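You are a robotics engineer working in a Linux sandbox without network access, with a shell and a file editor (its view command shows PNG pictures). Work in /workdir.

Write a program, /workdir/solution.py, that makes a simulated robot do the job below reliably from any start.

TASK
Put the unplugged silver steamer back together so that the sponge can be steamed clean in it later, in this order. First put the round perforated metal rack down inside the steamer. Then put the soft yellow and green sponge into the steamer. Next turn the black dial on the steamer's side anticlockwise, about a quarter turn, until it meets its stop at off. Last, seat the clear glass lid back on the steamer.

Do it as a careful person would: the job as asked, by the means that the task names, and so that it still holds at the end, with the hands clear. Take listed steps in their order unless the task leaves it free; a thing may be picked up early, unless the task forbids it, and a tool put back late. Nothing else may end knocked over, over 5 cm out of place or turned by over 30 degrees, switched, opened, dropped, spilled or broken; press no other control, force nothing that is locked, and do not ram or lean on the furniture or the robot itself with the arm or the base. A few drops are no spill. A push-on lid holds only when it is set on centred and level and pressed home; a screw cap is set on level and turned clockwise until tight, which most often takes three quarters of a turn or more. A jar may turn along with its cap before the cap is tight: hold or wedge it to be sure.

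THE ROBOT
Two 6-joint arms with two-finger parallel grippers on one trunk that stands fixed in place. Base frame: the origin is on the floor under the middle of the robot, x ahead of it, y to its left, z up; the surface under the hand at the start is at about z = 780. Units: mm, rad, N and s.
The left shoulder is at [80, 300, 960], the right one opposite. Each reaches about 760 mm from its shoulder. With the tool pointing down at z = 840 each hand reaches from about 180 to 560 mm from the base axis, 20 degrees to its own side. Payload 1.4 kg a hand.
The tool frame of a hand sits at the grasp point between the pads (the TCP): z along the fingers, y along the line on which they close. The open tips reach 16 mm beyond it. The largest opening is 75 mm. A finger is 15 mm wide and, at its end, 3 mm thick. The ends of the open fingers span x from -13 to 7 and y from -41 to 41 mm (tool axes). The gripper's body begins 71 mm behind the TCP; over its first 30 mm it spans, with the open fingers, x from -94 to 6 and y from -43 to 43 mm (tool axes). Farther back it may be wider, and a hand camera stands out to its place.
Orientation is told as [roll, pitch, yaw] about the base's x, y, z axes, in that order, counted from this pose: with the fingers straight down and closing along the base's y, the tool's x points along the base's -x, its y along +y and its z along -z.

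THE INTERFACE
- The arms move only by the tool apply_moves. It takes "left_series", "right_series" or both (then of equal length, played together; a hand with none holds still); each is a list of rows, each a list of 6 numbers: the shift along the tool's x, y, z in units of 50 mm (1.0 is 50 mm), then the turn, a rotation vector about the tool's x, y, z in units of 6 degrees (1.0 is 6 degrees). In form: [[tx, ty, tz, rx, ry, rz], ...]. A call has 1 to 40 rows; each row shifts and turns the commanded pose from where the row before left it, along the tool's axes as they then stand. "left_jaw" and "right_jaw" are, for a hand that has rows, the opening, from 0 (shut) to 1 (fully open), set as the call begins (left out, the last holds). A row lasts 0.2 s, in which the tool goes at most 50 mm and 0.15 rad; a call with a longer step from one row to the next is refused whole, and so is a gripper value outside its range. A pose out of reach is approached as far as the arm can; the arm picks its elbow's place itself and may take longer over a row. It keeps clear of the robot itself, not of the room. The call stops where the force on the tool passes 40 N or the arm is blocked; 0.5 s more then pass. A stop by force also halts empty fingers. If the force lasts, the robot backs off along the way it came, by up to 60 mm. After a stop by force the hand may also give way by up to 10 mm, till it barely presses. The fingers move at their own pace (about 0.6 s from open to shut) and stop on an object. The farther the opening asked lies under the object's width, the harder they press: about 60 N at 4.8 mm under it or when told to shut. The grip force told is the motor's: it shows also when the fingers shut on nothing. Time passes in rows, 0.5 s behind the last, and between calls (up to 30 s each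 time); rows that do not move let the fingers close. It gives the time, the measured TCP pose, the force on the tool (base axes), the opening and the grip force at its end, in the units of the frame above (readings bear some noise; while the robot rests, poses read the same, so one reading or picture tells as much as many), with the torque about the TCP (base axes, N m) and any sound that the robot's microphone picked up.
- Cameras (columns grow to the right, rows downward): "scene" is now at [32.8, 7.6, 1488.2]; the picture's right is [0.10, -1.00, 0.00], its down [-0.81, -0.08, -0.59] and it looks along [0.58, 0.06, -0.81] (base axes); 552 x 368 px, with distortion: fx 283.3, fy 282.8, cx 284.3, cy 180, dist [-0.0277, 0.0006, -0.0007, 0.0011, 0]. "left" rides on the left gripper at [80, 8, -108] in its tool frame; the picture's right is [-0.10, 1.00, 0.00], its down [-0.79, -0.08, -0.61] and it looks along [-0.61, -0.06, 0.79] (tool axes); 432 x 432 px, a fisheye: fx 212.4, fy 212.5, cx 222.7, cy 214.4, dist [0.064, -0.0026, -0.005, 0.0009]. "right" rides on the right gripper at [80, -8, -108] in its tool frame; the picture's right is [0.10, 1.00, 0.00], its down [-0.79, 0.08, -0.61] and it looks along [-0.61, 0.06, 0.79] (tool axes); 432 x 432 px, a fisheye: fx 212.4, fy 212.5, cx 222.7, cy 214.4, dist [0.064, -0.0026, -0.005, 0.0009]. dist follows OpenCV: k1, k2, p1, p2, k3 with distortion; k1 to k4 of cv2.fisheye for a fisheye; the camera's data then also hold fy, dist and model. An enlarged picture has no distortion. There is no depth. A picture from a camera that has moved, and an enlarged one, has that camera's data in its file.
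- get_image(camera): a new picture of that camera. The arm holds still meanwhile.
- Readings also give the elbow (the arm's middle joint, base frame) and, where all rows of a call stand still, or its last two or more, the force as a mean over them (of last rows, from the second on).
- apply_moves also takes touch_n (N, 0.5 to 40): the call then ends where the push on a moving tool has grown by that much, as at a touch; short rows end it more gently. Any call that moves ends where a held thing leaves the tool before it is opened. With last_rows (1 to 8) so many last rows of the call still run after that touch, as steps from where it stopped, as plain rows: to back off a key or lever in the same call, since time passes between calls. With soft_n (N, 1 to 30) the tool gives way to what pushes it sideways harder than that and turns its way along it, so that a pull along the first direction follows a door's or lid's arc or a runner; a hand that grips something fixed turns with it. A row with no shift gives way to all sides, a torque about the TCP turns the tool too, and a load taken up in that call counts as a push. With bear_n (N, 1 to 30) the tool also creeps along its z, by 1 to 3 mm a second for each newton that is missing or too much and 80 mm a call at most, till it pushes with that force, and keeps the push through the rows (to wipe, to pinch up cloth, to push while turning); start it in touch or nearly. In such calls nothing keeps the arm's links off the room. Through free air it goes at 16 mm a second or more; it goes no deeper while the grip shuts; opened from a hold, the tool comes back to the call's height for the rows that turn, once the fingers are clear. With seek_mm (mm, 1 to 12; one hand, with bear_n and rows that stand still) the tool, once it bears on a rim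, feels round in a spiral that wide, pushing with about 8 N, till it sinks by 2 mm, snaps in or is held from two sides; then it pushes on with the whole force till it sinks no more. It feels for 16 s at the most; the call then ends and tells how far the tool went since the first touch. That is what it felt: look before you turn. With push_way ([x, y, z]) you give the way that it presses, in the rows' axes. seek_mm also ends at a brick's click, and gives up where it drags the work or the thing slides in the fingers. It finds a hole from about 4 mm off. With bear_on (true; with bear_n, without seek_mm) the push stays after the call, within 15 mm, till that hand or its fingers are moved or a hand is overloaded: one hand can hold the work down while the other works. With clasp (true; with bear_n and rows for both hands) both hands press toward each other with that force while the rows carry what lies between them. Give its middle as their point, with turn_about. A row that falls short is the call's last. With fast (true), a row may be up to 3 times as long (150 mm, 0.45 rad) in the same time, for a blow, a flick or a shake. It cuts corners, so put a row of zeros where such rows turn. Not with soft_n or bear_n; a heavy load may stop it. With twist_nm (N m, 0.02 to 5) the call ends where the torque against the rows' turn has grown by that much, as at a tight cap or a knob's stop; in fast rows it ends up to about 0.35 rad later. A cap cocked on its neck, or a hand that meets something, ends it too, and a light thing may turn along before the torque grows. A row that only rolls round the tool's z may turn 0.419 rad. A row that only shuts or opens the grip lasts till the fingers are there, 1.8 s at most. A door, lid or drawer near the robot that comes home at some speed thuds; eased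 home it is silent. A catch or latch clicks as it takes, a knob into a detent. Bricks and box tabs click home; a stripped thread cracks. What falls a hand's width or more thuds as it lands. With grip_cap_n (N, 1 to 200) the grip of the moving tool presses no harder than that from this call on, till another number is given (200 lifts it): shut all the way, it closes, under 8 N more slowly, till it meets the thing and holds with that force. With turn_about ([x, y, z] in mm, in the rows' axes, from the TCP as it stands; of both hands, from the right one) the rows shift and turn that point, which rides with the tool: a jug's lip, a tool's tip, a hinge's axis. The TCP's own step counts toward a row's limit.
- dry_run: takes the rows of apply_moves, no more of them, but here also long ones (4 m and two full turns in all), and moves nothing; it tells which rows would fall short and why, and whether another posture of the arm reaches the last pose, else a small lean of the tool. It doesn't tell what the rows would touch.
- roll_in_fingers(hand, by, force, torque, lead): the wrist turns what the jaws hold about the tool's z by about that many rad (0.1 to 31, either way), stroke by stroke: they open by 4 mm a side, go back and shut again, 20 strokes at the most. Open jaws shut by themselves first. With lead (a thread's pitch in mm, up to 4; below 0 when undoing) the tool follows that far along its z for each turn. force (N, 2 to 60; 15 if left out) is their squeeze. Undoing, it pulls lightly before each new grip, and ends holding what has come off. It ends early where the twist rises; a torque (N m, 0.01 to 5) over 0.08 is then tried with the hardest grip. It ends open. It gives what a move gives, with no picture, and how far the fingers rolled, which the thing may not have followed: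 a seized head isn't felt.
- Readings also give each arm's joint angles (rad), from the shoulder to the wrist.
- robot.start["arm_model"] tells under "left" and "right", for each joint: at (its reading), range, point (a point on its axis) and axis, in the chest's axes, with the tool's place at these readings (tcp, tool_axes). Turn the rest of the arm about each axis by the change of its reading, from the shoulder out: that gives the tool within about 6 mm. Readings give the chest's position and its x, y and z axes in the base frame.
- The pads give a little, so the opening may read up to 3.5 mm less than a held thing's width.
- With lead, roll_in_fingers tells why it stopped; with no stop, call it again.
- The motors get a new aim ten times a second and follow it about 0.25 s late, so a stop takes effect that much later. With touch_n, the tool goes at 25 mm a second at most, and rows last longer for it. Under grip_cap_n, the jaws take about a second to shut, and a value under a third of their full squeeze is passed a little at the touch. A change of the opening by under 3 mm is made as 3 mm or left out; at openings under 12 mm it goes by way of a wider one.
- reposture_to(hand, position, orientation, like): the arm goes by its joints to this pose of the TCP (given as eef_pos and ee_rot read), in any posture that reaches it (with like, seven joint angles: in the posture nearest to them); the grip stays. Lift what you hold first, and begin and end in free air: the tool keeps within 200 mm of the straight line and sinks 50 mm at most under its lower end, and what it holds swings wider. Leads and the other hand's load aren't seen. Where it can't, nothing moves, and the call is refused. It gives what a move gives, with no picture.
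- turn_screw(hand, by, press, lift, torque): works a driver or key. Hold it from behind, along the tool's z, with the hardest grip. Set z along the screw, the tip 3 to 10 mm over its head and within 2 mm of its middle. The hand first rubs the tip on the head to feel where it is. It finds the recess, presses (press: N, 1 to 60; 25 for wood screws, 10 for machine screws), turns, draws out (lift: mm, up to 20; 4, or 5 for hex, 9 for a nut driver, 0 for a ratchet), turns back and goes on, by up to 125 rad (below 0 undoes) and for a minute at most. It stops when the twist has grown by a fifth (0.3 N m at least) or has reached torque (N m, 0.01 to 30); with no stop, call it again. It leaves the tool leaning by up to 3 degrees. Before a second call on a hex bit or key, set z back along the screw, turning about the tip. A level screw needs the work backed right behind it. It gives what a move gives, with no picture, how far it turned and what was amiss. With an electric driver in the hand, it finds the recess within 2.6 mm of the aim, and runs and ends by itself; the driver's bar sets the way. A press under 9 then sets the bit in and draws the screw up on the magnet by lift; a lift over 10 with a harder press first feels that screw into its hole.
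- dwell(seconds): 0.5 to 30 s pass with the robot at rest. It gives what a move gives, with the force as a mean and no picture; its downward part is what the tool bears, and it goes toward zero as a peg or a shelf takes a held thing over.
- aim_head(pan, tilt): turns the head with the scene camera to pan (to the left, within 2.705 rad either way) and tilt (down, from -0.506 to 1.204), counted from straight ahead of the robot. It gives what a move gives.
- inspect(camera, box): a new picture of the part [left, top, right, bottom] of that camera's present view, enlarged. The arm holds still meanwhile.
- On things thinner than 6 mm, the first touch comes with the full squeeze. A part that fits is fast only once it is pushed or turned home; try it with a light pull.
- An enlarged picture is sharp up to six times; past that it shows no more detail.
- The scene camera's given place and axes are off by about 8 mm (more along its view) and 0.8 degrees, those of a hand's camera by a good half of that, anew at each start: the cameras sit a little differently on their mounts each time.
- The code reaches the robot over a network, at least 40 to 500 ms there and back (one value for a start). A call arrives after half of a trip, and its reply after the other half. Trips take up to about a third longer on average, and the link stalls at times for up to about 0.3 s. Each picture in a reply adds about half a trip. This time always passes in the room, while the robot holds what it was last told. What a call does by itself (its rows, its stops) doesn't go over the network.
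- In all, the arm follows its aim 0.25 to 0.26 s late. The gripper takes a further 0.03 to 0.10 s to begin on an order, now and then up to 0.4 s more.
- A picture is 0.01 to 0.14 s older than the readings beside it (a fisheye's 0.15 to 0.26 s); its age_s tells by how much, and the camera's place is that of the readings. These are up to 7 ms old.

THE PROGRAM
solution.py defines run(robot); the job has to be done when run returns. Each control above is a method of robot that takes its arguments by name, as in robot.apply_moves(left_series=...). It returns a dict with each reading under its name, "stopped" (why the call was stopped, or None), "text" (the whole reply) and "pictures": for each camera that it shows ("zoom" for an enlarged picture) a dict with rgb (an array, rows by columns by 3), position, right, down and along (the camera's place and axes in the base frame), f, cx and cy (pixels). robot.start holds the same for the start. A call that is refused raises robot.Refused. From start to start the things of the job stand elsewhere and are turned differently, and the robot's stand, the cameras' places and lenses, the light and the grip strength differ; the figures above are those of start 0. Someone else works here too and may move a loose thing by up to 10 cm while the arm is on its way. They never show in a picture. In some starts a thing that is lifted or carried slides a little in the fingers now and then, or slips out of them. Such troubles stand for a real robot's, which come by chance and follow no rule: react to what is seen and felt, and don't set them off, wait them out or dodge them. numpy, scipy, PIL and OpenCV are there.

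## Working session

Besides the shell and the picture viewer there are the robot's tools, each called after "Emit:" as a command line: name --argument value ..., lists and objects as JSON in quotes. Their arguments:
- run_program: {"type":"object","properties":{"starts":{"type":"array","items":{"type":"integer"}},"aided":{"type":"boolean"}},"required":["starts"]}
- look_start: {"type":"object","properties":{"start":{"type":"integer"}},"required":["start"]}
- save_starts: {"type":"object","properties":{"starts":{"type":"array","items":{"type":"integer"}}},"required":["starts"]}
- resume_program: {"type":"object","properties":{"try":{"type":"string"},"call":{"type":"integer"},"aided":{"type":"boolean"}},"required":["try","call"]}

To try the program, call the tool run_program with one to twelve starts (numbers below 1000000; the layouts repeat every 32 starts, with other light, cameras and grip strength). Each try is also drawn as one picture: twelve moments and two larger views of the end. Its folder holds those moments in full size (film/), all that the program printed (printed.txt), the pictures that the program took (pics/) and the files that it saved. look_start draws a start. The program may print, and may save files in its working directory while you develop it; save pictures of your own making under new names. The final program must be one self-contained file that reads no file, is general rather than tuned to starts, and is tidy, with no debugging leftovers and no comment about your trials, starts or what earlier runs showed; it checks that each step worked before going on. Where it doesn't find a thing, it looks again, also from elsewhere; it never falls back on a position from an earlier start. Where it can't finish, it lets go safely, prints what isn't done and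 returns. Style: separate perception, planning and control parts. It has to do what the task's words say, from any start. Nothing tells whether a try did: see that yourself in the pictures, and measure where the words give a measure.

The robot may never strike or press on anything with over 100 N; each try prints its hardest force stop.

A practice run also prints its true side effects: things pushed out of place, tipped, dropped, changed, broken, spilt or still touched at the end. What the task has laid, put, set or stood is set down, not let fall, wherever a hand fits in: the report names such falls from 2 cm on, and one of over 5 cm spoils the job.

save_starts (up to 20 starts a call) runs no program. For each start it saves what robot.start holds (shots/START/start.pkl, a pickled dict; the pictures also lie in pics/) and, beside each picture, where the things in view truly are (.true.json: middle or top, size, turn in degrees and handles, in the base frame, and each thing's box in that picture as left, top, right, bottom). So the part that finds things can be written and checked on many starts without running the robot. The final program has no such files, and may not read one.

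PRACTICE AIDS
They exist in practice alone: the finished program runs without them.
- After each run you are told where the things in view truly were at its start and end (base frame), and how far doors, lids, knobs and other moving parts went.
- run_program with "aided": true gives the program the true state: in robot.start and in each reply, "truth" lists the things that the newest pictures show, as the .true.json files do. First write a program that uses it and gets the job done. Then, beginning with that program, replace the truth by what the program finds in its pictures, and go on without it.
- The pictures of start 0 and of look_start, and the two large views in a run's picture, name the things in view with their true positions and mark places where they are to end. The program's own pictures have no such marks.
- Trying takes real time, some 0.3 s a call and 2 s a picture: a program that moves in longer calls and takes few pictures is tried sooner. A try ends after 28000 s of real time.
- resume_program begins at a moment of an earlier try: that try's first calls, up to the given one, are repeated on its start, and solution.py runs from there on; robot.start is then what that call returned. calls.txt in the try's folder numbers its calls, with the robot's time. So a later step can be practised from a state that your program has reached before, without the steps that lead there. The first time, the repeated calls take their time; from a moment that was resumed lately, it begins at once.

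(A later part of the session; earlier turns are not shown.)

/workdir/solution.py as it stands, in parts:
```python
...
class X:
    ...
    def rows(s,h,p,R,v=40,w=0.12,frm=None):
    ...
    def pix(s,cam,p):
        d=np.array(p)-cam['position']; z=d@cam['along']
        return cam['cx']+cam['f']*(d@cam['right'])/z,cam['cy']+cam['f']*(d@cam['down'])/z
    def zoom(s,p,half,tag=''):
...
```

View /workdir/dev/v.png

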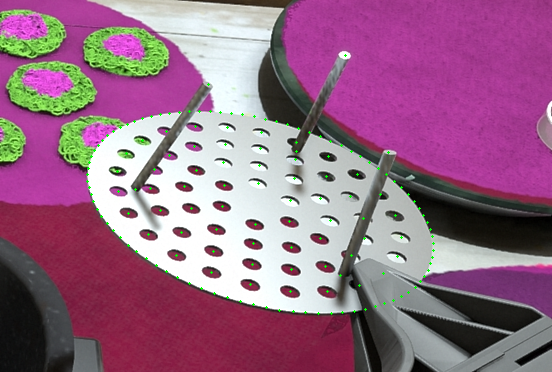

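```bash
cd /workdir/dev && cat > plan.py <<'E'
import numpy as np,math,pickle,json
from scipy.spatial.transform import Rotation as Rot
np.set_printoptions(precision=1,suppress=True,linewidth=200)
rad=math.radians
def unit(v): v=np.array(v,float); return v/np.linalg.norm(v)
class Arm:
    def __init__(s,start,h):
        m=start['arm_model'][h]; I=[0,1,3,4,5,6]
        c=np.array(start['chest position']); s.side=1 if h=='left' else -1
        s.q0=np.array(m['at'])[I]; s.rng=np.array(m['range'])[I]; s.pt=np.array(m['point'])[I]+c
        s.ax=np.array([unit(m['axis'][i]) for i in I]); s.tcp=np.array(m['tcp'])+c
        U,_,V=np.linalg.svd(np.array(m['tool_axes']).T); s.R=U@V
        s.K=[np.cross(np.eye(3),a) for a in s.ax]
    def fk(s,q):
        n=len(q);R=np.tile(np.eye(3),(n,1,1));t=np.zeros((n,3));P=[]
        for i in range(6):
            P.append(R@s.pt[i]+t)
            a=(q[:,i]-s.q0[i])[:,None,None];K=s.K[i]
            R=R@(np.eye(3)+np.sin(a)*K+(1-np.cos(a))*(K@K))
            t=P[-1]-R@s.pt[i]
        return R@s.tcp+t,R@s.R,np.stack(P,1)
def line(a,b,n): return list(np.linspace(a,b,n))
def hand_spheres(w,side):
    S=[]
    for sg in(-1,1):
        for a,b in(((6,1.5,13),(6,5,-15)),((6,5,-15),(6,25,-58)),((-6,1.5,13),(-30,5,-12)),((-30,5,-12),(-90,25,-59)),((-15,5,-15),(-40,25,-58)),((6,25,-66),(-90,25,-66))):
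            for p in line(a,b,4): S.append([p[0],sg*(p[1]+w/2),p[2],2])
        for z in(-75,-92):
            for p in line((2,39,z),(-90,39,z),5): S.append([p[0],sg*p[1],p[2],4])
    for x in(2,-90):
        for y in(-15,15):
            for z in(-75,-92): S.append([x,y,z,4])
    S+=[[-44,0,z,31] for z in(-110,-130,-150)]+[[-82,0,-104,14],[-44,0,-170,38]]
    S+=[[x,side*6,-128,8] for x in range(-5,75,12)]+[[88,side*8,-128,21]]
    return np.array(S)
def body(arm,q,S):
    p,R,J=arm.fk(q)
    H=p[:,None]+np.einsum('nij,kj->nki',R,S[:,:3])
    L=np.stack([J[:,4],(J[:,3]+J[:,4])/2,J[:,3]]+[J[:,3]+(J[:,2]-J[:,3])*f for f in(.2,.4,.6,.8,1)],1)
    return p,R,np.concatenate([H,L],1),np.r_[S[:,3],[40,40,42,42,42,42,45,50]]
def box2(a,b): return np.hypot(np.maximum(a,0),np.maximum(b,0))+np.minimum(np.maximum(a,b),0)
def pot_dist(P,c,yaw):
    d=P-np.array([c[0],c[1],0]);r=np.hypot(d[...,0],d[...,1]);z=d[...,2]
    wall=box2(np.abs(r-96)-7,z-1020)
    u=np.abs(d[...,0]*math.cos(yaw)+d[...,1]*math.sin(yaw));v=np.abs(-d[...,0]*math.sin(yaw)+d[...,1]*math.cos(yaw))
    handle=box2(box2(np.abs(u-118)-17,v-38),np.abs(z-982)-10)
    return np.minimum(np.minimum(wall,handle),z-780)
def solve(res,q,lo,hi,it=40):
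    q=np.clip(q,lo,hi);n,k=q.shape;lam=np.full(n,300.);r=res(q);cost=(r*r).sum(1)
    for _ in range(it):
        Q=(q[:,None]+1e-4*np.eye(k)).reshape(-1,k)
        J=(res(Q).reshape(n,k,-1)-r[:,None])/1e-4
        g=np.einsum('nkm,nm->nk',J,r)
        free=~(((q<=lo)&(g>0))|((q>=hi)&(g<0)));J=J*free[...,None];g=g*free
        dq=-np.linalg.solve(J@J.transpose(0,2,1)+lam[:,None,None]*np.eye(k),g[...,None])[...,0]
        dq*=np.minimum(1,0.4/(np.abs(dq).max(1,keepdims=True)+1e-9))
        q2=np.clip(q+dq,lo,hi);r2=res(q2);c2=(r2*r2).sum(1);ok=c2<cost
        q[ok]=q2[ok];r[ok]=r2[ok];cost[ok]=c2[ok];lam=np.where(ok,lam/3,lam*5)
    o=np.argsort(cost);return q[o],cost[o]
def load(s):
    t={}
    for c in ('left','right','scene'):
        for x in json.load(open(f'/workdir/shots/{s}/pics/000_{c}.true.json'))['things']: t[x['name']]=x
    return pickle.load(open(f'/workdir/shots/{s}/start.pkl','rb')),t
def seeds(arm,target,n,rng):
    az=math.atan2(target[1]-arm.pt[0][1],target[0]-arm.pt[0][0])*-arm.side
    return np.c_[az+rng.normal(0,.15,n),rng.uniform(.3,1,n),rng.uniform(.4,1.2,n),rng.uniform(.3,1.3,n),rng.uniform(1,2.1,n),rng.uniform(-2,2,n)]
def describe(R):
    z=R[:,2];az=math.atan2(z[1],z[0]);el=math.asin(-z[2]);y=np.array([-math.sin(az),math.cos(az),0]);x=np.cross(y,z)
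    return np.degrees([az,el,math.atan2(R[:,0]@y,R[:,0]@x)])
E
cat > p1.py <<'E'
from plan import *
rng=np.random.default_rng(0)
for s in (7,4,0,30,29):
  d,t=load(s);c=np.array(t['food steamer']['centre']);yaw=rad(t['food steamer']['yaw'])
  for h in('right','left'):
    a=Arm(d,h);S=hand_spheres(0,a.side);row=[]
    for al in range(0,360,30):
        tgt=c+55*np.array([math.cos(rad(al)),math.sin(rad(al)),0])
        def res(q):
            p,R,P,r=body(a,q,S);tip=p+15*R[:,:,2]
            return np.c_[3*(tip-tgt)[:,:2],0.25*(tip[:,2]-880),3*np.minimum(pot_dist(P,c,yaw)-r-8,0)]
        q,cost=solve(res,seeds(a,tgt,10,rng),a.rng[:,0]+.04,a.rng[:,1]-.04,60)
        p,R,P,r=body(a,q[:1],S);row.append('%4d'%(1020-(p+15*R[:,:,2])[0,2]))
    print(s,h[0],' '.join(row))
print('     '+' '.join('%4d'%a for a in range(0,360,30)))
E
time python3 p1.py
```

```text
7 r  131  115  127  134  132  133  132  132  132  133  133  135
7 l  133  133  132  124  124  124  128  132  133  130  119  124
4 r  123  105  123  133  122  115   64   59   66  125  131  131
4 l  119   80   96   53   34   35   34   57   92  112  109   96
0 r   96   74   70   45   74   38   30   22   30   33   81   84
0 l  110  111   45   39   38   29   32   40   31   87  100   92
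30 r   64   43   58   18   37   28   47   46   22   28  140  117
30 l   64   62   25   25   22   21   20   24   23   17   58   40
29 r  -25    6   15  -11  125   11  131  139   46   38    6   50
29 l  100  104   88   51   36   30   31   35   71   90   97   91
        0   30   60   90  120  150  180  210  240  270  300  330
real	0m18.413s
user	0m16.906s
sys	0m0.075s
```

```bash
cd /workdir/dev && cat > p2.py <<'E'
from plan import *
import sys
rng=np.random.default_rng(0)
A=np.linspace(0,2*np.pi,36,endpoint=False)
def rack_pts(p,R,c,sg):
    C=p+R@c
    return C,C[:,None]+80*(np.cos(A)[None,:,None]*R[:,None,:,0]+np.sin(A)[None,:,None]*R[:,None,:,2]),sg*R[:,:,1]
for s in (7,4,0,30,29):
  d,t=load(s);c=np.array(t['food steamer']['centre']);yaw=rad(t['food steamer']['yaw'])
  h='right';a=Arm(d,h);S=hand_spheres(3,a.side)
  for sg in(1,-1):
   for off in(-40,-20,0,20,40):
    cc=65*np.array([math.sin(rad(off)),0,math.cos(rad(off))])
    def res(q):
        p,R,P,r=body(a,q,S);C,E,n=rack_pts(p,R,cc,sg)
        th=np.degrees(np.arccos(np.clip(n[:,2],-1,1)))
        gap=C[:,2]-80*np.sin(np.radians(np.minimum(th,90)))-838
        rr=np.hypot(E[...,0]-c[0],E[...,1]-c[1])
        return np.c_[gap*0.7,0.2*(th-40),np.maximum(th-85,0),3*np.maximum(rr-85,0),3*np.minimum(pot_dist(P,c,yaw)-r-7,0)]
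    q,cost=solve(res,seeds(a,c,16,rng),a.rng[:,0]+.04,a.rng[:,1]-.04,70)
    p,R,P,r=body(a,q[:1],S);C,E,n=rack_pts(p,R,cc,sg);th=np.degrees(np.arccos(n[0,2]))
    print(s,sg,off,'cost %4.0f'%cost[0],'theta %3.0f'%th,'gap %3.0f'%(C[0,2]-80*math.sin(rad(th))-838),'Cz %3.0f'%C[0,2],'high az %4.0f'%np.degrees(np.arctan2(-n[0,1],-n[0,0])),'tool',describe(R[0]),'q',np.degrees(q[0]).round(),'clr %.0f'%(pot_dist(P,c,yaw)-r).min())
E
time python3 p2.py
```

```text
7 1 -40 cost   29 theta  67 gap   0 Cz 912 high az  -53 tool [124.7  66.6  88. ] q [ 24.  39.  60.  85.  67. -13.] clr 7
7 1 -20 cost   28 theta  66 gap   1 Cz 912 high az  -47 tool [112.6  64.9  71.4] q [ 23.  37.  61.  81.  65. -18.] clr 7
7 1 0 cost   24 theta  65 gap   1 Cz 911 high az -167 tool [-19.4  60.6  61.1] q [ 39.  16.  93.  55. 115. 116.] clr 7
7 1 20 cost   22 theta  63 gap   0 Cz 910 high az -167 tool [-21.8  58.6  59.7] q [ 37.  13.  97.  53. 117. 115.] clr 7
7 1 40 cost   24 theta  64 gap   1 Cz 911 high az  -24 tool [108.4  54.1  48.1] q [ 23.  45.  47.  84.  54. -36.] clr 7
7 -1 -40 cost   66 theta  80 gap   0 Cz 917 high az -162 tool [ 45.5  79.3 -63.2] q [ 30.  29.  71.  69.  87. -78.] clr 19
7 -1 -20 cost   33 theta  69 gap   1 Cz 913 high az  116 tool [-51.4  68.3 -78.5] q [ 40.  40.  54.  86. 112.  13.] clr 7
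7 -1 0 cost   38 theta  71 gap  -0 Cz 913 high az   87 tool [-46.7  63.  -46.7] q [ 41.  40.  53.  86. 117.  41.] clr 7
7 -1 20 cost   28 theta  66 gap   1 Cz 912 high az -161 tool [ 69.8  55.2 -45. ] q [ 28.  10. 100.  42.  68. -81.] clr 7
7 -1 40 cost   26 theta  65 gap   0 Cz 911 high az  106 tool [-25.3  55.2 -47. ] q [ 42.  33.  67.  64. 122.  16.] clr 7
4 1 -40 cost   35 theta  70 gap   0 Cz 913 high az -160 tool [ 31.9  69.4 100.8] q [26. 55. 31. 73. 88. 95.] clr 8
4 1 -20 cost   32 theta  68 gap  -0 Cz 912 high az  -92 tool [57.  64.7 61.5] q [23. 54. 32. 72. 76. 30.] clr 7
4 1 0 cost   25 theta  65 gap   1 Cz 911 high az -109 tool [37.3 60.4 59.9] q [22. 43. 52. 56. 83. 47.] clr 7
4 1 20 cost   23 theta  64 gap   1 Cz 910 high az  -98 tool [43.5 57.7 55.8] q [20. 48. 44. 57. 78. 36.] clr 7
4 1 40 cost   23 theta  64 gap   0 Cz 910 high az -153 tool [-22.5  53.   47. ] q [ 30.  42.  56.  58. 118.  93.] clr 7
4 -1 -40 cost   34 theta  69 gap   0 Cz 913 high az -129 tool [ 44.6  69.1 -95.9] q [  26.   56.   31.   74.   83. -114.] clr 10
4 -1 -20 cost   36 theta  70 gap   0 Cz 913 high az -148 tool [ 48.1  69.3 -74.6] q [ 26.  61.  16.  83.  82. -95.] clr 13
4 -1 0 cost   32 theta  68 gap  -0 Cz 912 high az  125 tool [ -9.5  59.8 -48.4] q [ 33.  57.  26.  74. 110. -10.] clr 7
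4 -1 20 cost   22 theta  63 gap   0 Cz 910 high az -174 tool [ 40.8  58.6 -59.7] q [ 30.  39.  60.  50.  84. -69.] clr 7
4 -1 40 cost   25 theta  65 gap   0 Cz 911 high az  136 tool [  9.4  51.9 -43.7] q [ 33.  46.  50.  49. 105. -24.] clr 7
0 1 -40 cost  897 theta  59 gap  41 Cz 948 high az -156 tool [27.3 59.4 92.7] q [30. 63. 14. 73. 91. 95.] clr 5
0 1 -20 cost  636 theta  63 gap  35 Cz 944 high az -158 tool [21.9 62.9 90.2] q [30. 61. 14. 79. 93. 97.] clr 6
0 1 0 cost  200 theta  83 gap  16 Cz 933 high az  -62 tool [37.  51.2 11.3] q [31. 63. 14. 65. 86.  6.] clr 6
0 1 20 cost   66 theta  80 gap   2 Cz 918 high az  -68 tool [32.8 47.8 14.9] q [31. 59. 24. 55. 89. 13.] clr 7
0 1 40 cost  110 theta  88 gap   3 Cz 921 high az  -22 tool [69.9 38.7  2.6] q [ 24.  66.  11.  62.  56. -30.] clr 7
0 -1 -40 cost 1508 theta 111 gap  32 Cz 945 high az   -1 tool [ 51.8  58.3 137.8] q [ 26.  63.  14.  74.  77. 116.] clr 3
0 -1 -20 cost  511 theta  58 gap  31 Cz 937 high az -146 tool [ 40.1  58.  -85.2] q [ 31.  63.  14.  72.  85. -93.] clr 6
0 -1 0 cost  255 theta  88 gap  17 Cz 935 high az  124 tool [31.6 52.4 -3.6] q [30. 62. 14. 67. 89. -5.] clr 6
0 -1 20 cost   73 theta  82 gap   2 Cz 920 high az  116 tool [ 17.1  47.  -12.1] q [31. 56. 30. 52. 99. -2.] clr 7
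0 -1 40 cost   64 theta  80 gap   0 Cz 917 high az  145 tool [ 46.4  42.1 -13.4] q [ 26.  59.  27.  48.  75. -27.] clr 11
30 1 -40 cost 2868 theta 123 gap  59 Cz 964 high az   43 tool [  25.    55.6 -105.3] q [  27.   62.   14.   70.   91. -104.] clr 4
30 1 -20 cost 1585 theta  56 gap  55 Cz 960 high az -160 tool [20.3 56.4 90.3] q [26. 61. 14. 72. 93. 95.] clr 5
30 1 0 cost  796 theta  88 gap  36 Cz 954 high az  -69 tool [22.6 45.3  2.6] q [27. 62. 14. 60. 93.  5.] clr 5
30 1 20 cost 2601 theta  66 gap  37 Cz 948 high az  170 tool [ 33.8  58.2 128.9] q [ 18.  64.  14.  71.  82. 116.] clr -1
30 1 40 cost 3709 theta  88 gap  42 Cz 960 high az -123 tool [-32.9   1.4   2. ] q [ 46.  65.  42.  -9. 169.   9.] clr -3
30 -1 -40 cost 1814 theta  57 gap  59 Cz 964 high az -138 tool [  25.2   55.6 -103.9] q [  27.   62.   14.   70.   91. -103.] clr 4
30 -1 -20 cost 1275 theta  55 gap  50 Cz 953 high az -145 tool [ 34.4  55.1 -90.2] q [ 27.  62.  14.  69.  86. -96.] clr 6
30 -1 0 cost 3751 theta 108 gap  41 Cz 955 high az   80 tool [ 6.2 40.5 23.4] q [ 28.  41.  57.  35. 106.  38.] clr -8
30 -1 20 cost  173 theta  86 gap  12 Cz 930 high az  118 tool [24.6 41.4 -5.5] q [27. 65. 13. 53. 92. -4.] clr 6
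30 -1 40 cost   71 theta  81 gap   2 Cz 919 high az  108 tool [ 11.1  37.6 -10.8] q [ 29.  62.  24.  43. 104.   0.] clr 7
29 1 -40 cost 7224 theta  67 gap  50 Cz 961 high az  -52 tool [54.9 35.4 28.4] q [25. 70. 13. 46. 66. 10.] clr -5
29 1 -20 cost 3227 theta  87 gap  78 Cz 996 high az  -59 tool [33.5 36.   3.8] q [34. 63. 14. 49. 90.  4.] clr 4
29 1 0 cost 1949 theta  87 gap  60 Cz 978 high az  -63 tool [29.1 34.7  3.7] q [34. 64. 14. 47. 94.  6.] clr 4
29 1 20 cost  868 theta  83 gap  39 Cz 957 high az  -55 tool [39.8 31.2  8.5] q [34. 66. 14. 41. 85.  6.] clr 5
29 1 40 cost 2560 theta 105 gap  34 Cz 950 high az  -57 tool [ 26.5  21.1 -16.4] q [ 42.  54.  47.  11. 105. -11.] clr -3
29 -1 -40 cost 5226 theta  88 gap  94 Cz 1012 high az  126 tool [34.3 34.7 -2.7] q [34. 61. 22. 42. 90. -3.] clr 2
29 -1 -20 cost 3865 theta 124 gap  75 Cz 980 high az   -1 tool [ 45.3  45.9 126.7] q [ 30.  64.  14.  59.  80. 116.] clr 3
29 -1 0 cost 1949 theta  87 gap  60 Cz 978 high az  131 tool [38.6 34.7 -3.7] q [34. 64. 14. 47. 86. -6.] clr 4
29 -1 20 cost  734 theta  89 gap  35 Cz 953 high az  125 tool [34.1 30.9 -1.6] q [34. 67. 14. 41. 90. -2.] clr 5
29 -1 40 cost 1979 theta  69 gap  33 Cz 946 high az  147 tool [ 47.8  23.3 -22.6] q [ 36.  47.  58.   8.  79. -27.] clr -3
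real	0m13.162s
user	0m12.101s
sys	0m1.132s
```

```bash
cd /workdir/dev && cat > p1.py <<'E'
from plan import *
import sys
rng=np.random.default_rng(0)
def column(P,c,yaw):
    d=P-np.array([c[0],c[1],0]);r=np.hypot(d[...,0],d[...,1]);z=d[...,2]
    return r,z
for s in map(int,sys.argv[1:]):
  d,t=load(s);c=np.array(t['food steamer']['centre']);yaw=rad(t['food steamer']['yaw'])
  for h in('right','left'):
   for w in(0,75):
    a=Arm(d,h);S=hand_spheres(w,a.side);row=[]
    for al in range(0,360,30):
        tgt=c+60*np.array([math.cos(rad(al)),math.sin(rad(al)),0])
        def tipof(p,R): return p+15*R[:,:,2]-(w/2+1)*R[:,:,1]*np.sign(R[:,2:3,1])
        def mk(z0,wz):
          def res(q):
            p,R,P,r=body(a,q,S);tip=tipof(p,R)
            return np.c_[1.5*(tip-tgt)[:,:2],wz*(tip[:,2]-z0),2*np.minimum(pot_dist(P,c,yaw)-r-7,0)]
          return res
        q=seeds(a,tgt,10,rng);lo,hi=a.rng[:,0]+.04,a.rng[:,1]-.04
        q,cost=solve(mk(1040,1),q,lo,hi,8)
        q,cost=solve(mk(980,.4),q,lo,hi,8)
        q,cost=solve(mk(880,.15),q,lo,hi,50)
        p,R,P,r=body(a,q[:1],S);tip=tipof(p,R)[0];row.append('%4d/%d/%4d'%(1020-tip[2],np.linalg.norm((tip-tgt)[:2]),describe(R[0])[2]))
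    print('%2d'%s,h[0],'%2d'%w,' '.join(row))
print('       '+' '.join('%11d'%a for a in range(0,360,30)))
E
export OMP_NUM_THREADS=1 OPENBLAS_NUM_THREADS=1; (python3 p1.py 4 0 > o1.txt & python3 p1.py 30 29 > o2.txt; wait; cat o1.txt o2.txt)
```

```text
 4 r  0  127/0/-126  108/0/ -77  126/0/ 136  132/0/ 137  133/0/ 142  117/0/  67   64/1/  41   46/0/   0   55/0/ -40  123/0/ -89  135/0/-144  137/0/-166
 4 r 75   98/0/ -54   65/0/ -85   68/1/  58   71/1/  19   97/0/  52   86/0/  50   79/0/  39   46/0/   0   66/1/ -34  139/0/-132   95/0/ -55   99/0/ -57
 4 l  0  121/0/ 108  119/0/ 103  100/0/  60   45/0/  43   35/0/ -42   30/0/ -80   41/2/ -32   58/0/ -43   95/0/ -60  120/0/-118  111/0/-104  107/0/ 103
 4 l 75   72/0/  37   63/0/  87   81/0/  45   60/0/  49   25/0/  86   26/0/   0   53/0/   0   69/0/ -41  121/0/-124   63/0/ -86   62/0/ -96   63/0/  87
 0 r  0   97/0/ -90   88/0/ -87   95/0/  98   95/0/  95   77/0/  52   38/0/  35   29/1/ -42   26/0/  85   28/1/  42   34/0/  36   84/0/ -56  100/0/ -88
 0 r 75   63/0/ -87   63/0/ -87   63/0/  87   70/0/  39   72/0/  39   54/0/   0   22/1/   0   23/0/   0   24/0/  -4   59/0/   0   72/0/ -39   95/1/-113
 0 l  0  111/0/  99  114/0/ 100   98/0/  86   53/1/  39   33/0/ -42   29/0/  82   34/1/  44   42/0/ -38   87/0/ -57  110/0/-108  109/0/-106   93/0/  87
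 0 l 75   63/0/  86   73/0/  40  115/1/ 120   59/0/   0   23/0/  87   23/0/  86   39/0/   0   65/0/ -15   77/0/ -43   74/0/ -41   63/0/ -47   63/0/ -86
                 0          30          60          90         120         150         180         210         240         270         300         330
30 r  0   67/0/ -77   43/0/ -66   64/0/  81   64/0/  76   38/0/  26   23/0/  35   22/0/  87   22/0/ -86   22/0/ -89   29/0/ -26   34/0/ -35   72/0/ -67
30 r 75   63/0/ -87   63/0/ -87   63/0/  87   76/0/ 108   55/0/  41   51/0/   0   31/1/   0   19/1/   0   32/0/   0   41/0/ -23   61/0/ -42   63/0/ -86
30 l  0   67/0/  77   73/0/  67   63/0/  51   25/0/ -45   22/0/  89   22/0/  86   22/0/ -87   24/0/  46   38/0/ -26   62/0/ -45   64/0/ -82   43/0/  66
30 l 75   63/0/  87   62/0/  43   48/0/  29   16/0/   0   31/0/  15   19/1/   5   20/0/   0   52/0/   0   55/0/ -41   76/0/-109   63/0/ -86   63/0/ -87
29 r  0   21/1/ -61    4/1/ -69   12/1/  69   25/0/  56   16/0/  14   12/0/  93   12/0/  93   13/0/ -72   12/0/ -93   13/0/ -94   15/0/ -21   32/0/ -47
29 r 75   44/1/ -54   31/1/ -70   36/1/  74   49/0/  68   27/0/  15   24/0/   0   11/1/   0    7/1/ -82    7/0/ -92   25/0/  -8   27/0/  -3   49/0/ -52
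29 l  0  101/0/  92  106/0/  93   92/0/  57   50/0/  35   30/0/ -39   27/0/  84   27/0/ -85   35/1/  38   52/0/ -37   96/0/ -95  102/0/-102   97/0/ -98
29 l 75   63/0/ -87   69/0/  40  109/1/ 119   60/0/  48   22/0/   0   35/2/   0   26/0/   0   63/0/   0   68/0/ -45   63/0/ -48   63/0/ -47   63/0/ -87
                 0          30          60          90         120         150         180         210         240         270         300         330
```

```bash
cd /workdir/dev && cat > core.py <<'E'
import math
import numpy as np
from scipy.spatial.transform import Rotation as Rot
rad = math.radians
UP = np.array([0., 0., 1.])
TABLE_Z, RIM_Z, FLOOR_Z = 780., 1020., 838.

def unit(v):
    v = np.asarray(v, float)
    return v / np.linalg.norm(v)

def heading(a):
    return np.array([math.cos(a), math.sin(a), 0.])

def turn(axis, angle):
    return Rot.from_rotvec(unit(axis) * angle).as_matrix()

def tool_axes(az, el, roll):
    z = heading(az) * math.cos(el) - UP * math.sin(el)
    y = heading(az + math.pi / 2)
    return np.c_[np.cross(y, z), y, z] @ turn(UP, roll)

def describe(R):
    z=R[:,2];az=math.atan2(z[1],z[0]);el=math.asin(np.clip(-z[2],-1,1));y=np.array([-math.sin(az),math.cos(az),0]);x=np.cross(y,z)
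    return np.degrees([az,el,math.atan2(R[:,0]@y,R[:,0]@x)]).round()

class Arm:
    JOINTS = [0, 1, 3, 4, 5, 6]
    def __init__(self, start, name):
        model, chest = start['arm_model'][name], np.array(start['chest position'])
        pick = lambda key: np.array(model[key], float)[self.JOINTS]
        self.side = 1 if name == 'left' else -1
        self.q0, self.points = pick('at'), pick('point') + chest
        self.low, self.high = pick('range').T + np.array([[0.06], [-0.06]])
        self.low[2] = max(self.low[2], 0.36)
        self.cross = [np.cross(np.eye(3), unit(a)) for a in pick('axis')]
        self.tcp = np.array(model['tcp']) + chest
        self.axes = Rot.from_matrix(np.array(model['tool_axes']).T).as_matrix()

    def fk(self, q):
        R, t, joints = np.tile(np.eye(3), (len(q), 1, 1)), np.zeros((len(q), 3)), []
        for i, K in enumerate(self.cross):
            joints.append(R @ self.points[i] + t)
            a = (q[:, i] - self.q0[i])[:, None, None]
            R = R @ (np.eye(3) + np.sin(a) * K + (1 - np.cos(a)) * (K @ K))
            t = joints[-1] - R @ self.points[i]
        return R @ self.tcp + t, R @ self.axes, np.stack(joints, 1)

    def pose(self, q):
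        p, R, _ = self.fk(np.asarray(q)[None])
        return p[0], R[0]

    def spheres(self, opening):
        out = []
        for s in (-1, 1):
            for a, b in (((6, 1.5, 13), (6, 5, -15)), ((6, 9, -26), (6, 25, -58)), ((-6, 1.5, 13), (-30, 5, -12)),
                         ((-45, 9, -24), (-90, 25, -59)), ((6, 25, -66), (-90, 25, -66))):
                out += [[x, s * (y + opening / 2), z, 2] for x, y, z in np.linspace(a, b, 4)]
            out += [[x, s * 39, z, 4] for x in (2, -21, -44, -67, -90) for z in (-75, -92)]
            out += [[x, s * 14, z, 4] for x in (2, -90) for z in (-75, -92)]
        out += [[-44, 0, z, 31] for z in (-110, -130, -150)] + [[-82, 0, -104, 14], [-44, 0, -170, 38]]
        out += [[x, self.side * 6, -128, 8] for x in range(-5, 75, 12)] + [[88, self.side * 8, -128, 21]]
        return np.array(out, float)

    def body(self, q, spheres):
        p, R, J = self.fk(q)
        hand = p[:, None] + spheres[:, :3] @ R.transpose(0, 2, 1)
        links = [J[:, 4], (J[:, 3] + J[:, 4]) / 2] + [J[:, 3] + (J[:, 2] - J[:, 3]) * f for f in np.linspace(0, 1, 6)]
        links += [J[:, 2] + (J[:, 1] - J[:, 2]) * f for f in (.25, .5)]
        return p, R, np.concatenate([hand, np.stack(links, 1)], 1), np.r_[spheres[:, 3], [40] * 2, [42] * 5, [48] * 3]

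    def seeds(self, target, count, seed=0):
        rng = np.random.default_rng(seed)
        d = np.asarray(target) - self.points[0]
        swing = -self.side * math.atan2(d[1], d[0])
        return rng.uniform([swing - .2, .2, .5, .2, 1., -2.], [swing + .2, 1., 1.4, 1.2, 2.1, 2.], (count, 6))

    def solve(self, residual, q, rounds=40):
        q = np.clip(np.atleast_2d(q), self.low, self.high)
        n, damping, r = len(q), np.full(len(q), 300.), residual(q)
        cost = (r * r).sum(1)
        for _ in range(rounds):
            J = (residual((q[:, None] + 1e-4 * np.eye(6)).reshape(-1, 6)).reshape(n, 6, -1) - r[:, None]) / 1e-4
            g = (J @ r[..., None])[..., 0]
            free = ~(((q <= self.low) & (g > 0)) | ((q >= self.high) & (g < 0)))
            J, g = J * free[..., None], g * free
            step = -np.linalg.solve(J @ J.transpose(0, 2, 1) + damping[:, None, None] * np.eye(6), g[..., None])[..., 0]
            step *= np.minimum(1, 0.4 / (np.abs(step).max(1, keepdims=True) + 1e-9))
            q2 = np.clip(q + step, self.low, self.high)
            r2 = residual(q2)
            cost2 = (r2 * r2).sum(1)
            better = cost2 < cost
            q[better], r[better], cost[better] = q2[better], r2[better], cost2[better]
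            damping = np.clip(np.where(better, damping / 3, damping * 5), 1e-2, 1e9)
        order = np.argsort(cost)
        return q[order], cost[order]

    def ik(self, p, R, near=None):
        def residual(q):
            pq, Rq, _ = self.fk(q)
            return np.c_[pq - p, 100 * (Rq - R).reshape(-1, 9)]
        q, cost = self.solve(residual, self.seeds(p, 6) if near is None else near, 25)
        return q[0], math.sqrt(cost[0])

def corner(a, b):
    return np.hypot(np.maximum(a, 0), np.maximum(b, 0)) + np.minimum(np.maximum(a, b), 0)

def pot_distance(P, centre, yaw):
    x, y, z = P[..., 0] - centre[0], P[..., 1] - centre[1], P[..., 2]
    wall = corner(np.abs(np.hypot(x, y) - 96) - 7, z - RIM_Z)
    u, v = x * math.cos(yaw) + y * math.sin(yaw), y * math.cos(yaw) - x * math.sin(yaw)
    handles = corner(corner(np.abs(np.abs(u) - 118) - 17, np.abs(v) - 38), np.abs(z - 982) - 10)
    return np.minimum(wall, handles)

def rack_spheres():
    ring = [[80 * math.cos(a), 80 * math.sin(a), -1, 0] for a in np.arange(24) * math.pi / 12]
    legs = [[*(heading(a) * r - UP * h), 3] for a in np.arange(3) * 2 * math.pi / 3 for r, h in ((52, 30), (46, 57))]
    return np.array(ring + legs)

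class Hand:
    def __init__(self, link, name):
        self.link, self.name = link, name
        self.arm = Arm(link.robot.start, name)
        self.aim = self.pose()

    def read(self, key):
        return self.link.state[f'{self.name}_{key}']

    def pose(self):
        return np.array(self.read('eef_pos')), Rot.from_euler('xyz', self.read('ee_rot')).as_matrix() * [-1, 1, -1]

    def joints(self):
        return np.array(self.read('joint angles'))[Arm.JOINTS]

    def follow(self, poses, step=40., swing=0.12, jaw=None, tag='', **options):
        rows, (p0, R0) = [], self.aim
        for p, R in poses:
            w = Rot.from_matrix(R0.T @ R).as_rotvec()
            n = max(1, math.ceil(max(np.linalg.norm(p - p0) / step, np.linalg.norm(w) / swing)))
            for i in range(n):
                Ri = R0 @ Rot.from_rotvec(w * i / n).as_matrix()
                rows.append(np.r_[Ri.T @ (p - p0) / n / 50, w / n / rad(6)].tolist())
            p0, R0 = p, R
        if jaw is not None:
            options[f'{self.name}_jaw'] = float(np.clip(jaw / 75, 0, 1))
        ok = True
        for i in range(0, len(rows), 40):
            reply = self.link.call('apply_moves', **{f'{self.name}_series': rows[i:i + 40]}, **options)
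            notes = [(k, v) for k, v in reply.items() if k not in self.link.robot.start and 'allow' not in k and 'mean' not in k]
            if reply['stopped'] or any('out of reach' in key for key in reply):
                ok = False
                break
        p, R = self.pose()
        print(tag, self.name[0], reply['clock'], p, describe(R), 'err', p - p0, np.degrees(Rot.from_matrix(R @ R0.T).as_rotvec()), 'F', self.read('force'), 'op', self.read('opening'), reply['stopped'] or '', notes or '')
        self.aim = (p0, R0) if ok else self.pose()
        return ok

    def trimmed(self, p, R):
        (pa, Ra), (pm, Rm) = self.aim, self.pose()
        return p + pa - pm, Ra @ Rm.T @ R

    def joint_path(self, qs, **kw):
        return self.follow([self.arm.pose(q) for q in qs], **kw)

    def go_joints(self, q, **kw):
        q0 = self.joints()
        n = max(1, math.ceil(np.abs(q - q0).max() / 0.1))
        return self.joint_path(np.linspace(q0, q, n + 1)[1:], **kw)

class Link:
    def __init__(self, robot):
        self.robot, self.state = robot, dict(robot.start)
    def call(self, name, **args):
        reply = getattr(self.robot, name)(**args)
        self.state.update(reply)
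        return reply
E
cat > dbg.py <<'E'
import pickle
np.set_printoptions(precision=1,suppress=True,linewidth=200)
LOG=[]
def keep(link,tag,r):
    LOG.append((tag,r,{k:v for k,v in link.state.items() if k not in('pictures','text')})); pickle.dump(LOG,open('log.pkl','wb'))
def true(link,name,r=None,quiet=False):
    r=r or link.robot.dry_run(right_series=[[0]*6])
    for t in r['truth']:
        if t['name']==name:
            if not quiet: print('   TRUE',name,{k:v for k,v in t.items() if k in('centre','yaw','tilt','foot_top_z','now','top_z')})
            return t
    print('   TRUE',name,'not seen')
def zoom(link,p,half,tag):
    cam=link.robot.start['pictures']['scene'];d=np.array(p)-cam['position'];z=d@cam['along']
    u,v=cam['cx']+cam['f']*(d@cam['right'])/z,cam['cy']+cam['f']*(d@cam['down'])/z;k=cam['f']*half/np.linalg.norm(d)
    r=link.robot.inspect(camera='scene',box=[int(max(0,u-k*1.5)),int(max(0,v-k)),int(min(552,u+k*1.5)),int(min(368,v+k))]);keep(link,tag,r);return r
def shot(link,c,tag):
    r=link.robot.get_image(camera=c);keep(link,tag,r);return r
E
cat > e5.py <<'E'
def plan_insert(arm,pot,yaw,c,Rr,theta_want=60):
    S=arm.spheres(3);RS=rack_spheres();RP=c+RS[:,:3]@Rr.T
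    def common(q):
        p,R,P,r=arm.body(q,S);C=p+R@c;n=R@Rr[:,2];E=p[:,None]+RP@R.transpose(0,2,1)
        return C,n,E,np.c_[2*np.minimum(pot_distance(P,pot,yaw)-r-11,0),1.5*np.minimum(pot_distance(E,pot,yaw)-RS[:,3]-8,0)]
    def mk(lift):
      def res(q):
        C,n,E,hinge=common(q);th=np.degrees(np.arccos(np.clip(n[:,2],-1,1)))
        gap=C[:,2]-80*np.sin(np.radians(np.minimum(th,90)))-FLOOR_Z-lift
        return np.c_[.7*gap,.25*(th-theta_want),np.maximum(th-82,0),.2*(C-pot)[:,:2],hinge]
      return res
    q=arm.seeds(pot,12);q[:,5]=np.linspace(-.6,.6,12)
    q,_=arm.solve(mk(100),q,10);q,cost=arm.solve(mk(0),q,50)
    path=[q[0]];C0,n0,_,_=common(q[:1]);print('release cost',cost[0],C0-pot,np.degrees(np.arccos(n0[0,2])),'high az',np.degrees(np.arctan2(-n0[0,1],-n0[0,0])),describe(arm.pose(q[0])[1]))
    for z in np.arange(C0[0,2]+20,RIM_Z+125,20):
        def res(q):
            C,n,E,hinge=common(q)
            return np.c_[C[:,2]-z,.6*(C-C0)[:,:2],60*(n-n0),25*(q-path[-1]),hinge]
        q,cost=arm.solve(res,path[-1],20);path.append(q[0])
    print('top cost',cost[0],describe(arm.pose(q[0])[1]))
    return path[::-1]
def plan_push(arm,pot,yaw,az,depths,rho):
    S=arm.spheres(0);out=[]
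    def mk(t,wz,prev=None):
      def res(q):
        p,R,P,r=arm.body(q,S);tip=p+15*R[:,:,2]
        return np.c_[(tip-t)*[1,1,wz],2*np.minimum(pot_distance(P,pot,yaw)-r-9,0),(q-(q if prev is None else prev))*15]
      return res
    T=[np.r_[pot[:2],RIM_Z-d]+heading(az)*r for d,r in zip(depths,rho)]
    q=arm.seeds(pot,14);q,_=arm.solve(mk(T[0],1),q,10);q,cost=arm.solve(mk(T[-1],.3),q,50);out=[q[0]]
    for t in T[-2::-1]:
        q,cost=arm.solve(mk(t,.6,out[-1]),out[-1],25);out.append(q[0])
    out=out[::-1]
    for q,t in zip(out,T):
        p,R=arm.pose(q);print('  push',p+15*R[:,2]-t,describe(R))
    return out
def run(robot):
    link=Link(robot);H=Hand(link,'right');arm=H.arm
    t=true(link,'steaming rack',robot.start);rk=np.array(t['centre']);rk[2]=839;leg=rad(t['yaw']+17.2)
    t=true(link,'food steamer',robot.start);pot=np.array(t['centre']);yaw=rad(t['yaw'])
    rad_az=math.atan2(rk[1]+300,rk[0]-60)
    az=leg+math.pi+rad(-20)*-1*-1
    az=leg+math.pi+rad(LEGOFF)
    az=(az-rad_az+rad(50))%rad(120)+rad_az-rad(50)
    legaz=az-math.pi-rad(LEGOFF)
    c=66*np.array([math.sin(rad(OFF)),0,math.cos(rad(OFF))])
    flat=tool_axes(az,0,rad(90));Rr=flat.T@np.c_[heading(legaz),heading(legaz+math.pi/2),UP]
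    print('az',np.degrees(az),'leg in tool',c+57.5*Rr[:,0])
    g=rk-flat@c
    for el in(8,12,16,20,24):
        R=tool_axes(az,rad(el),rad(90));q,e=arm.ik(g-heading(az)*50,R)
        if e<1:break
    p,R0=H.pose();H.follow([(p+UP*80,R0)],tag='up')
    q1,e=arm.ik(g-heading(az)*55+UP*90,R,q);H.go_joints(q1,jaw=40,tag='above')
    H.follow([(g-heading(az)*55-UP*5,R)],tag='pre')
    H.follow([H.trimmed(g-UP*7,R)],step=15,tag='at')
    H.follow([(H.aim[0]+UP*2*el*.6,R)]*3,step=10,jaw=0,tag='shut')
    true(link,'steaming rack')
    H.follow([(H.aim[0]+UP*290,tool_axes(az,rad(5),rad(90)))],step=25,tag='lift')
    def inhand(tag):
        r=zoom(link,H.pose()[0]+H.pose()[1]@c,120,tag);t=true(link,'steaming rack',r);p,R=H.pose()
        cc=R.T@(np.array(t['centre'])-p)+29*Rr[:,2];print('   centre in tool',cc);return cc
    c1=inhand('lifted')
    path=plan_insert(arm,pot,yaw,c1,Rr)
    H.go_joints(path[0],tag='hover')
    c2=inhand('hover')
    path=plan_insert(arm,pot,yaw,c2,Rr)
    H.follow([H.trimmed(*arm.pose(path[0]))],tag='hover2');inhand('hover2')
    n=len(path)//2
    H.follow([H.trimmed(*arm.pose(q)) for q in path[1:n]],step=12,tag='half');inhand('half')
    P=[H.trimmed(*arm.pose(q)) for q in path[n:]];P.append((P[-1][0]-UP*15,P[-1][1]))
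    H.follow(P,step=6,touch_n=8,tag='down');inhand('down')
    H.follow([H.aim]*3,jaw=14,tag='open');true(link,'steaming rack')
    H.follow([H.aim]*2,jaw=30,tag='open');true(link,'steaming rack')
    H.joint_path(path[-3:n-1:-1],step=12,tag='out');true(link,'steaming rack',zoom(link,pot+UP*100,120,'out'))
    H.joint_path(path[n::-1],jaw=0,tag='out')
    t=true(link,'steaming rack');d=np.array(t['centre'])-pot
    n0=arm.pose(path[-1])[1]@Rr[:,2];haz=math.atan2(-n0[1],-n0[0]);print('high az planned',np.degrees(haz),'offset az',np.degrees(math.atan2(d[1],d[0])))
    haz=math.atan2(d[1],d[0])
    qs=plan_push(arm,pot,yaw,haz,[-40,0,40,70,85,100,112,122],[20,20,25,35,45,52,55,55])
    H.go_joints(qs[0],tag='pushtop');shot(link,'right','pushtop')
    for q in qs[1:]:
        H.follow([H.trimmed(*arm.pose(q))],step=10,tag='push');true(link,'steaming rack')
    zoom(link,pot+UP*100,120,'pushed')
    H.joint_path(qs[::-1],tag='back');true(link,'steaming rack',shot(link,'right','after'))
LEGOFF=20;OFF=35
E
cat core.py dbg.py e5.py > ../solution.py
cat > fake.py <<'E'
"""Kinematic stand-in to catch plain bugs before a run."""
import sys,pickle,json,importlib.util,numpy as np
from scipy.spatial.transform import Rotation as Rot
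spec=importlib.util.spec_from_file_location('sol','/workdir/solution.py');sol=importlib.util.module_from_spec(spec);spec.loader.exec_module(sol)
class Robot:
    Refused=Exception
    def __init__(s,n):
        s.start=pickle.load(open(f'/workdir/shots/{n}/start.pkl','rb'));t={}
        for c in('left','right','scene'):
            for x in json.load(open(f'/workdir/shots/{n}/pics/000_{c}.true.json'))['things']: t[x['name']]=x
        s.start['truth']=list(t.values());s.st=dict(s.start);s.arm={h:sol.Arm(s.start,h) for h in('left','right')}
        for a in s.arm.values(): a.low-=.06;a.high+=.06;a.low[2]=.24
    def apply_moves(s,**k):
        for h in('left','right'):
            if h+'_series' not in k: continue
            q=np.array(s.st[h+'_joint angles'])[[0,1,3,4,5,6]];p=np.array(s.st[h+'_eef_pos']);R=Rot.from_euler('xyz',s.st[h+'_ee_rot']).as_matrix()*[-1,1,-1]
            for r in k[h+'_series']:
                r=np.array(r);assert np.linalg.norm(r[:3])<=1.001 and np.linalg.norm(r[3:])*np.radians(6)<=.1501
                p=p+R@r[:3]*50;R=R@Rot.from_rotvec(r[3:]*np.radians(6)).as_matrix();q,e=s.arm[h].ik(p,R,q)
                if e>2: print('FAKE out of reach',e,np.degrees(q))
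            s.st[h+'_eef_pos']=list(p);s.st[h+'_ee_rot']=list(Rot.from_matrix(R*[-1,1,-1]).as_euler('xyz'));s.st[h+'_joint angles']=list(np.insert(q,2,0))
        return dict(s.st)
    def __getattr__(s,n): return lambda **k: dict(s.st)
import os;os.chdir('/tmp')
sol.run(Robot(int(sys.argv[1])))
E
python3 - <<'E'
import re
s=open('/workdir/solution.py').read().replace("print('   centre in tool',cc);return cc","return c")
open('/tmp/s.py','w').write(s)
E
sed 's#/workdir/solution.py#/tmp/s.py#' fake.py > /tmp/fake.py; time python3 /tmp/fake.py 4 | grep -v TRUE | cut -c1-150
```

```text
az 65.20000000000005 leg in tool [57.5  0.   0. ]
up r 0.0 [ 284.3 -574.4  967.3] [-74.  89. -74.] err [0. 0. 0.] [0. 0. 0.] F [-0.5, 0.4, -0.1] op 75.0  
above r 0.0 [ 561.2 -420.8  927.3] [57. 23. 87.] err [0. 0. 0.] [-0.  0. -0.] F [-0.5, 0.4, -0.1] op 75.0  
FAKE out of reach 4.258269652269076 [-30.8  81.2  13.8  82.   23.7   0.3]
FAKE out of reach 9.590990207516496 [-30.7  84.6  13.8  79.9  24.   -0.9]
FAKE out of reach 15.611814189868637 [-30.7  88.   13.8  77.2  24.4  -1.5]
pre r 0.0 [ 566.6 -426.9  834. ] [65. 24. 90.] err [0. 0. 0.] [-0.  0.  0.] F [-0.5, 0.4, -0.1] op 75.0  
FAKE out of reach 13.520048130910311 [-29.2  88.1  13.8  75.7  24.2   0.3]
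FAKE out of reach 11.565704841864518 [-27.8  88.2  13.8  74.1  24.1   2.3]
FAKE out of reach 9.753503255174863 [-26.3  88.3  13.8  72.4  24.1   4.4]
FAKE out of reach 8.088823463066483 [-24.9  88.5  13.8  70.5  24.1   6.6]
at r 0.0 [ 589.7 -377.   832. ] [65. 24. 90.] err [-0. -0.  0.] [-0.  0.  0.] F [-0.5, 0.4, -0.1] op 75.0  
FAKE out of reach 8.221464354326642 [-24.9  87.4  13.8  71.5  24.1   6.7]
FAKE out of reach 8.421519441457232 [-24.9  86.4  13.8  72.3  24.1   6.8]
FAKE out of reach 8.68885578995996 [-24.9  85.3  13.8  73.2  24.1   7. ]
FAKE out of reach 8.68885578995996 [-24.9  85.3  13.8  73.2  24.1   7. ]
FAKE out of reach 8.68885578995996 [-24.9  85.3  13.8  73.2  24.1   7. ]
shut r 0.0 [ 589.7 -377.   860.8] [65. 24. 90.] err [-0. -0.  0.] [-0.  0. -0.] F [-0.5, 0.4, -0.1] op 75.0  
FAKE out of reach 9.41002007192531 [-25.1  83.1  13.8  74.5  22.4   7.8]
FAKE out of reach 10.33265596479156 [-25.3  81.   13.8  75.5  20.7   8.9]
FAKE out of reach 11.408895177501758 [-25.5  78.9  13.8  76.1  19.   10.4]
FAKE out of reach 12.580585872812811 [-25.6  76.8  13.8  76.2  17.3  12.4]
FAKE out of reach 13.77695844492542 [-25.8  74.8  13.8  75.7  15.5  15. ]
FAKE out of reach 14.911901855933351 [-25.9  72.8  13.8  74.5  13.6  18.2]
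FAKE out of reach 15.880745221042096 [-26.1  70.9  13.8  72.5  11.7  22.2]
FAKE out of reach 16.556370562666647 [-26.2  69.1  13.8  69.5   9.7  27.1]
FAKE out of reach 16.784432948337088 [-26.2  67.5  13.8  65.2   7.7  33.2]
FAKE out of reach 16.377696662797046 [-26.3  66.   13.8  59.2   5.5  40.7]
FAKE out of reach 15.110915211738536 [-26.3  64.9  13.8  50.9   3.2  50.3]
FAKE out of reach 12.910870513775702 [-26.3  63.6  13.8  41.6   2.   60.9]
lift r 0.0 [ 589.7 -377.  1150.8] [65.  5. 90.] err [-0. -0.  0.] [ 0. -0. -0.] F [-0.5, 0.4, -0.1] op 75.0  
release cost 8.847777159431644 [[ 3.7  4.6 13.9]] 70.90114801936407 high az -121.61090444633231 [ 8. 62. 43.]
top cost 23.830167100366335 [-19.  23.  23.]
hover r 0.0 [ 516.8  -49.  1186.4] [-19.  23.  23.] err [-0. -0.  0.] [ 0. -0. -0.] F [-0.5, 0.4, -0.1] op 75.0  
release cost 8.847777159431644 [[ 3.7  4.6 13.9]] 70.90114801936407 high az -121.61090444633231 [ 8. 62. 43.]
top cost 23.830167100366335 [-19.  23.  23.]
hover2 r 0.0 [ 516.8  -49.  1186.4] [-19.  23.  23.] err [-0. -0.  0.] [ 0. -0. -0.] F [-0.5, 0.4, -0.1] op 75.0  
half r 0.0 [ 538.4  -63.6 1094.7] [-7. 45. 31.] err [-0.  0.  0.] [ 0. -0. -0.] F [-0.5, 0.4, -0.1] op 75.0  
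down r 0.0 [558.8 -71.4 959.5] [ 8. 62. 43.] err [-0.  0.  0.] [ 0. -0. -0.] F [-0.5, 0.4, -0.1] op 75.0  
open r 0.0 [558.8 -71.4 959.5] [ 8. 62. 43.] err [-0.  0.  0.] [ 0.  0. -0.] F [-0.5, 0.4, -0.1] op 75.0  
open r 0.0 [558.8 -71.4 959.5] [ 8. 62. 43.] err [-0.  0.  0.] [ 0.  0. -0.] F [-0.5, 0.4, -0.1] op 75.0  
out r 0.0 [ 542.5  -65.7 1075.1] [-5. 48. 33.] err [-0.  0.  0.] [ 0.  0. -0.] F [-0.5, 0.4, -0.1] op 75.0  
out r 0.0 [ 516.8  -49.  1186.4] [-19.  23.  23.] err [-0. -0.  0.] [ 0.  0. -0.] F [-0.5, 0.4, -0.1] op 75.0  
high az planned -121.61090444633231 offset az -84.54934812409293
  push [-0.  -0.  -0.1] [  7.  52. -62.]
  push [-0.  -0.  -0.1] [  5.  57. -66.]
  push [ 0.  -0.  -0.1] [ -0.  62. -71.]
  push [ 0.  -0.1  0.1] [ -5.  65. -75.]
  push [ 0.8  0.2 -0.5] [-13.  65. -84.]
  push [ 0.6  0.2 -0.4] [-20.  66. -95.]
  push [ 0.5  0.2 -0.3] [ -23.   67. -101.]
  push [0. 0. 0.] [ -24.   68. -105.]
pushtop r 0.0 [ 545.7  -71.1 1071.7] [  7.  52. -62.] err [-0.  0.  0.] [ 0.  0. -0.] F [-0.5, 0.4, -0.1] op 75.0  
push r 0.0 [ 546.7  -70.6 1032.5] [  5.  57. -66.] err [-0.  0.  0.] [ 0.  0. -0.] F [-0.5, 0.4, -0.1] op 75.0  
push r 0.0 [548.2 -74.9 993.1] [ -0.  62. -71.] err [-0.  0.  0.] [ 0.  0. -0.] F [-0.5, 0.4, -0.1] op 75.0  
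push r 0.0 [550.  -84.3 963.6] [ -5.  65. -75.] err [-0.  0.  0.] [ 0.  0. -0.] F [-0.5, 0.4, -0.1] op 75.0  
push r 0.0 [552.  -93.2 948.2] [-13.  65. -84.] err [-0.  0.  0.] [ 0.  0. -0.] F [-0.5, 0.4, -0.1] op 75.0  
push r 0.0 [552.9 -99.5 933.4] [-20.  66. -95.] err [-0.  0.  0.] [ 0.  0. -0.] F [-0.5, 0.4, -0.1] op 75.0  
push r 0.0 [ 553.3 -102.3  921.5] [ -23.   67. -101.] err [-0.  0.  0.] [ 0.  0. -0.] F [-0.5, 0.4, -0.1] op 75.0  
push r 0.0 [ 553.1 -102.4  911.9] [ -24.   68. -105.] err [-0.  0.  0.] [ 0.  0. -0.] F [-0.5, 0.4, -0.1] op 75.0  
back r 0.0 [ 545.7  -71.1 1071.7] [  7.  52. -62.] err [-0.  0.  0.] [ 0.  0. -0.] F [-0.5, 0.4, -0.1] op 75.0  
real	0m3.333s
user	0m3.111s
sys	0m0.116s
```

```bash
cd /workdir/dev && sed -i 's/^LEGOFF=20/LEGOFF=-15/' e5.py && cat core.py dbg.py e5.py > ../solution.py
```

```text
(no output)
```

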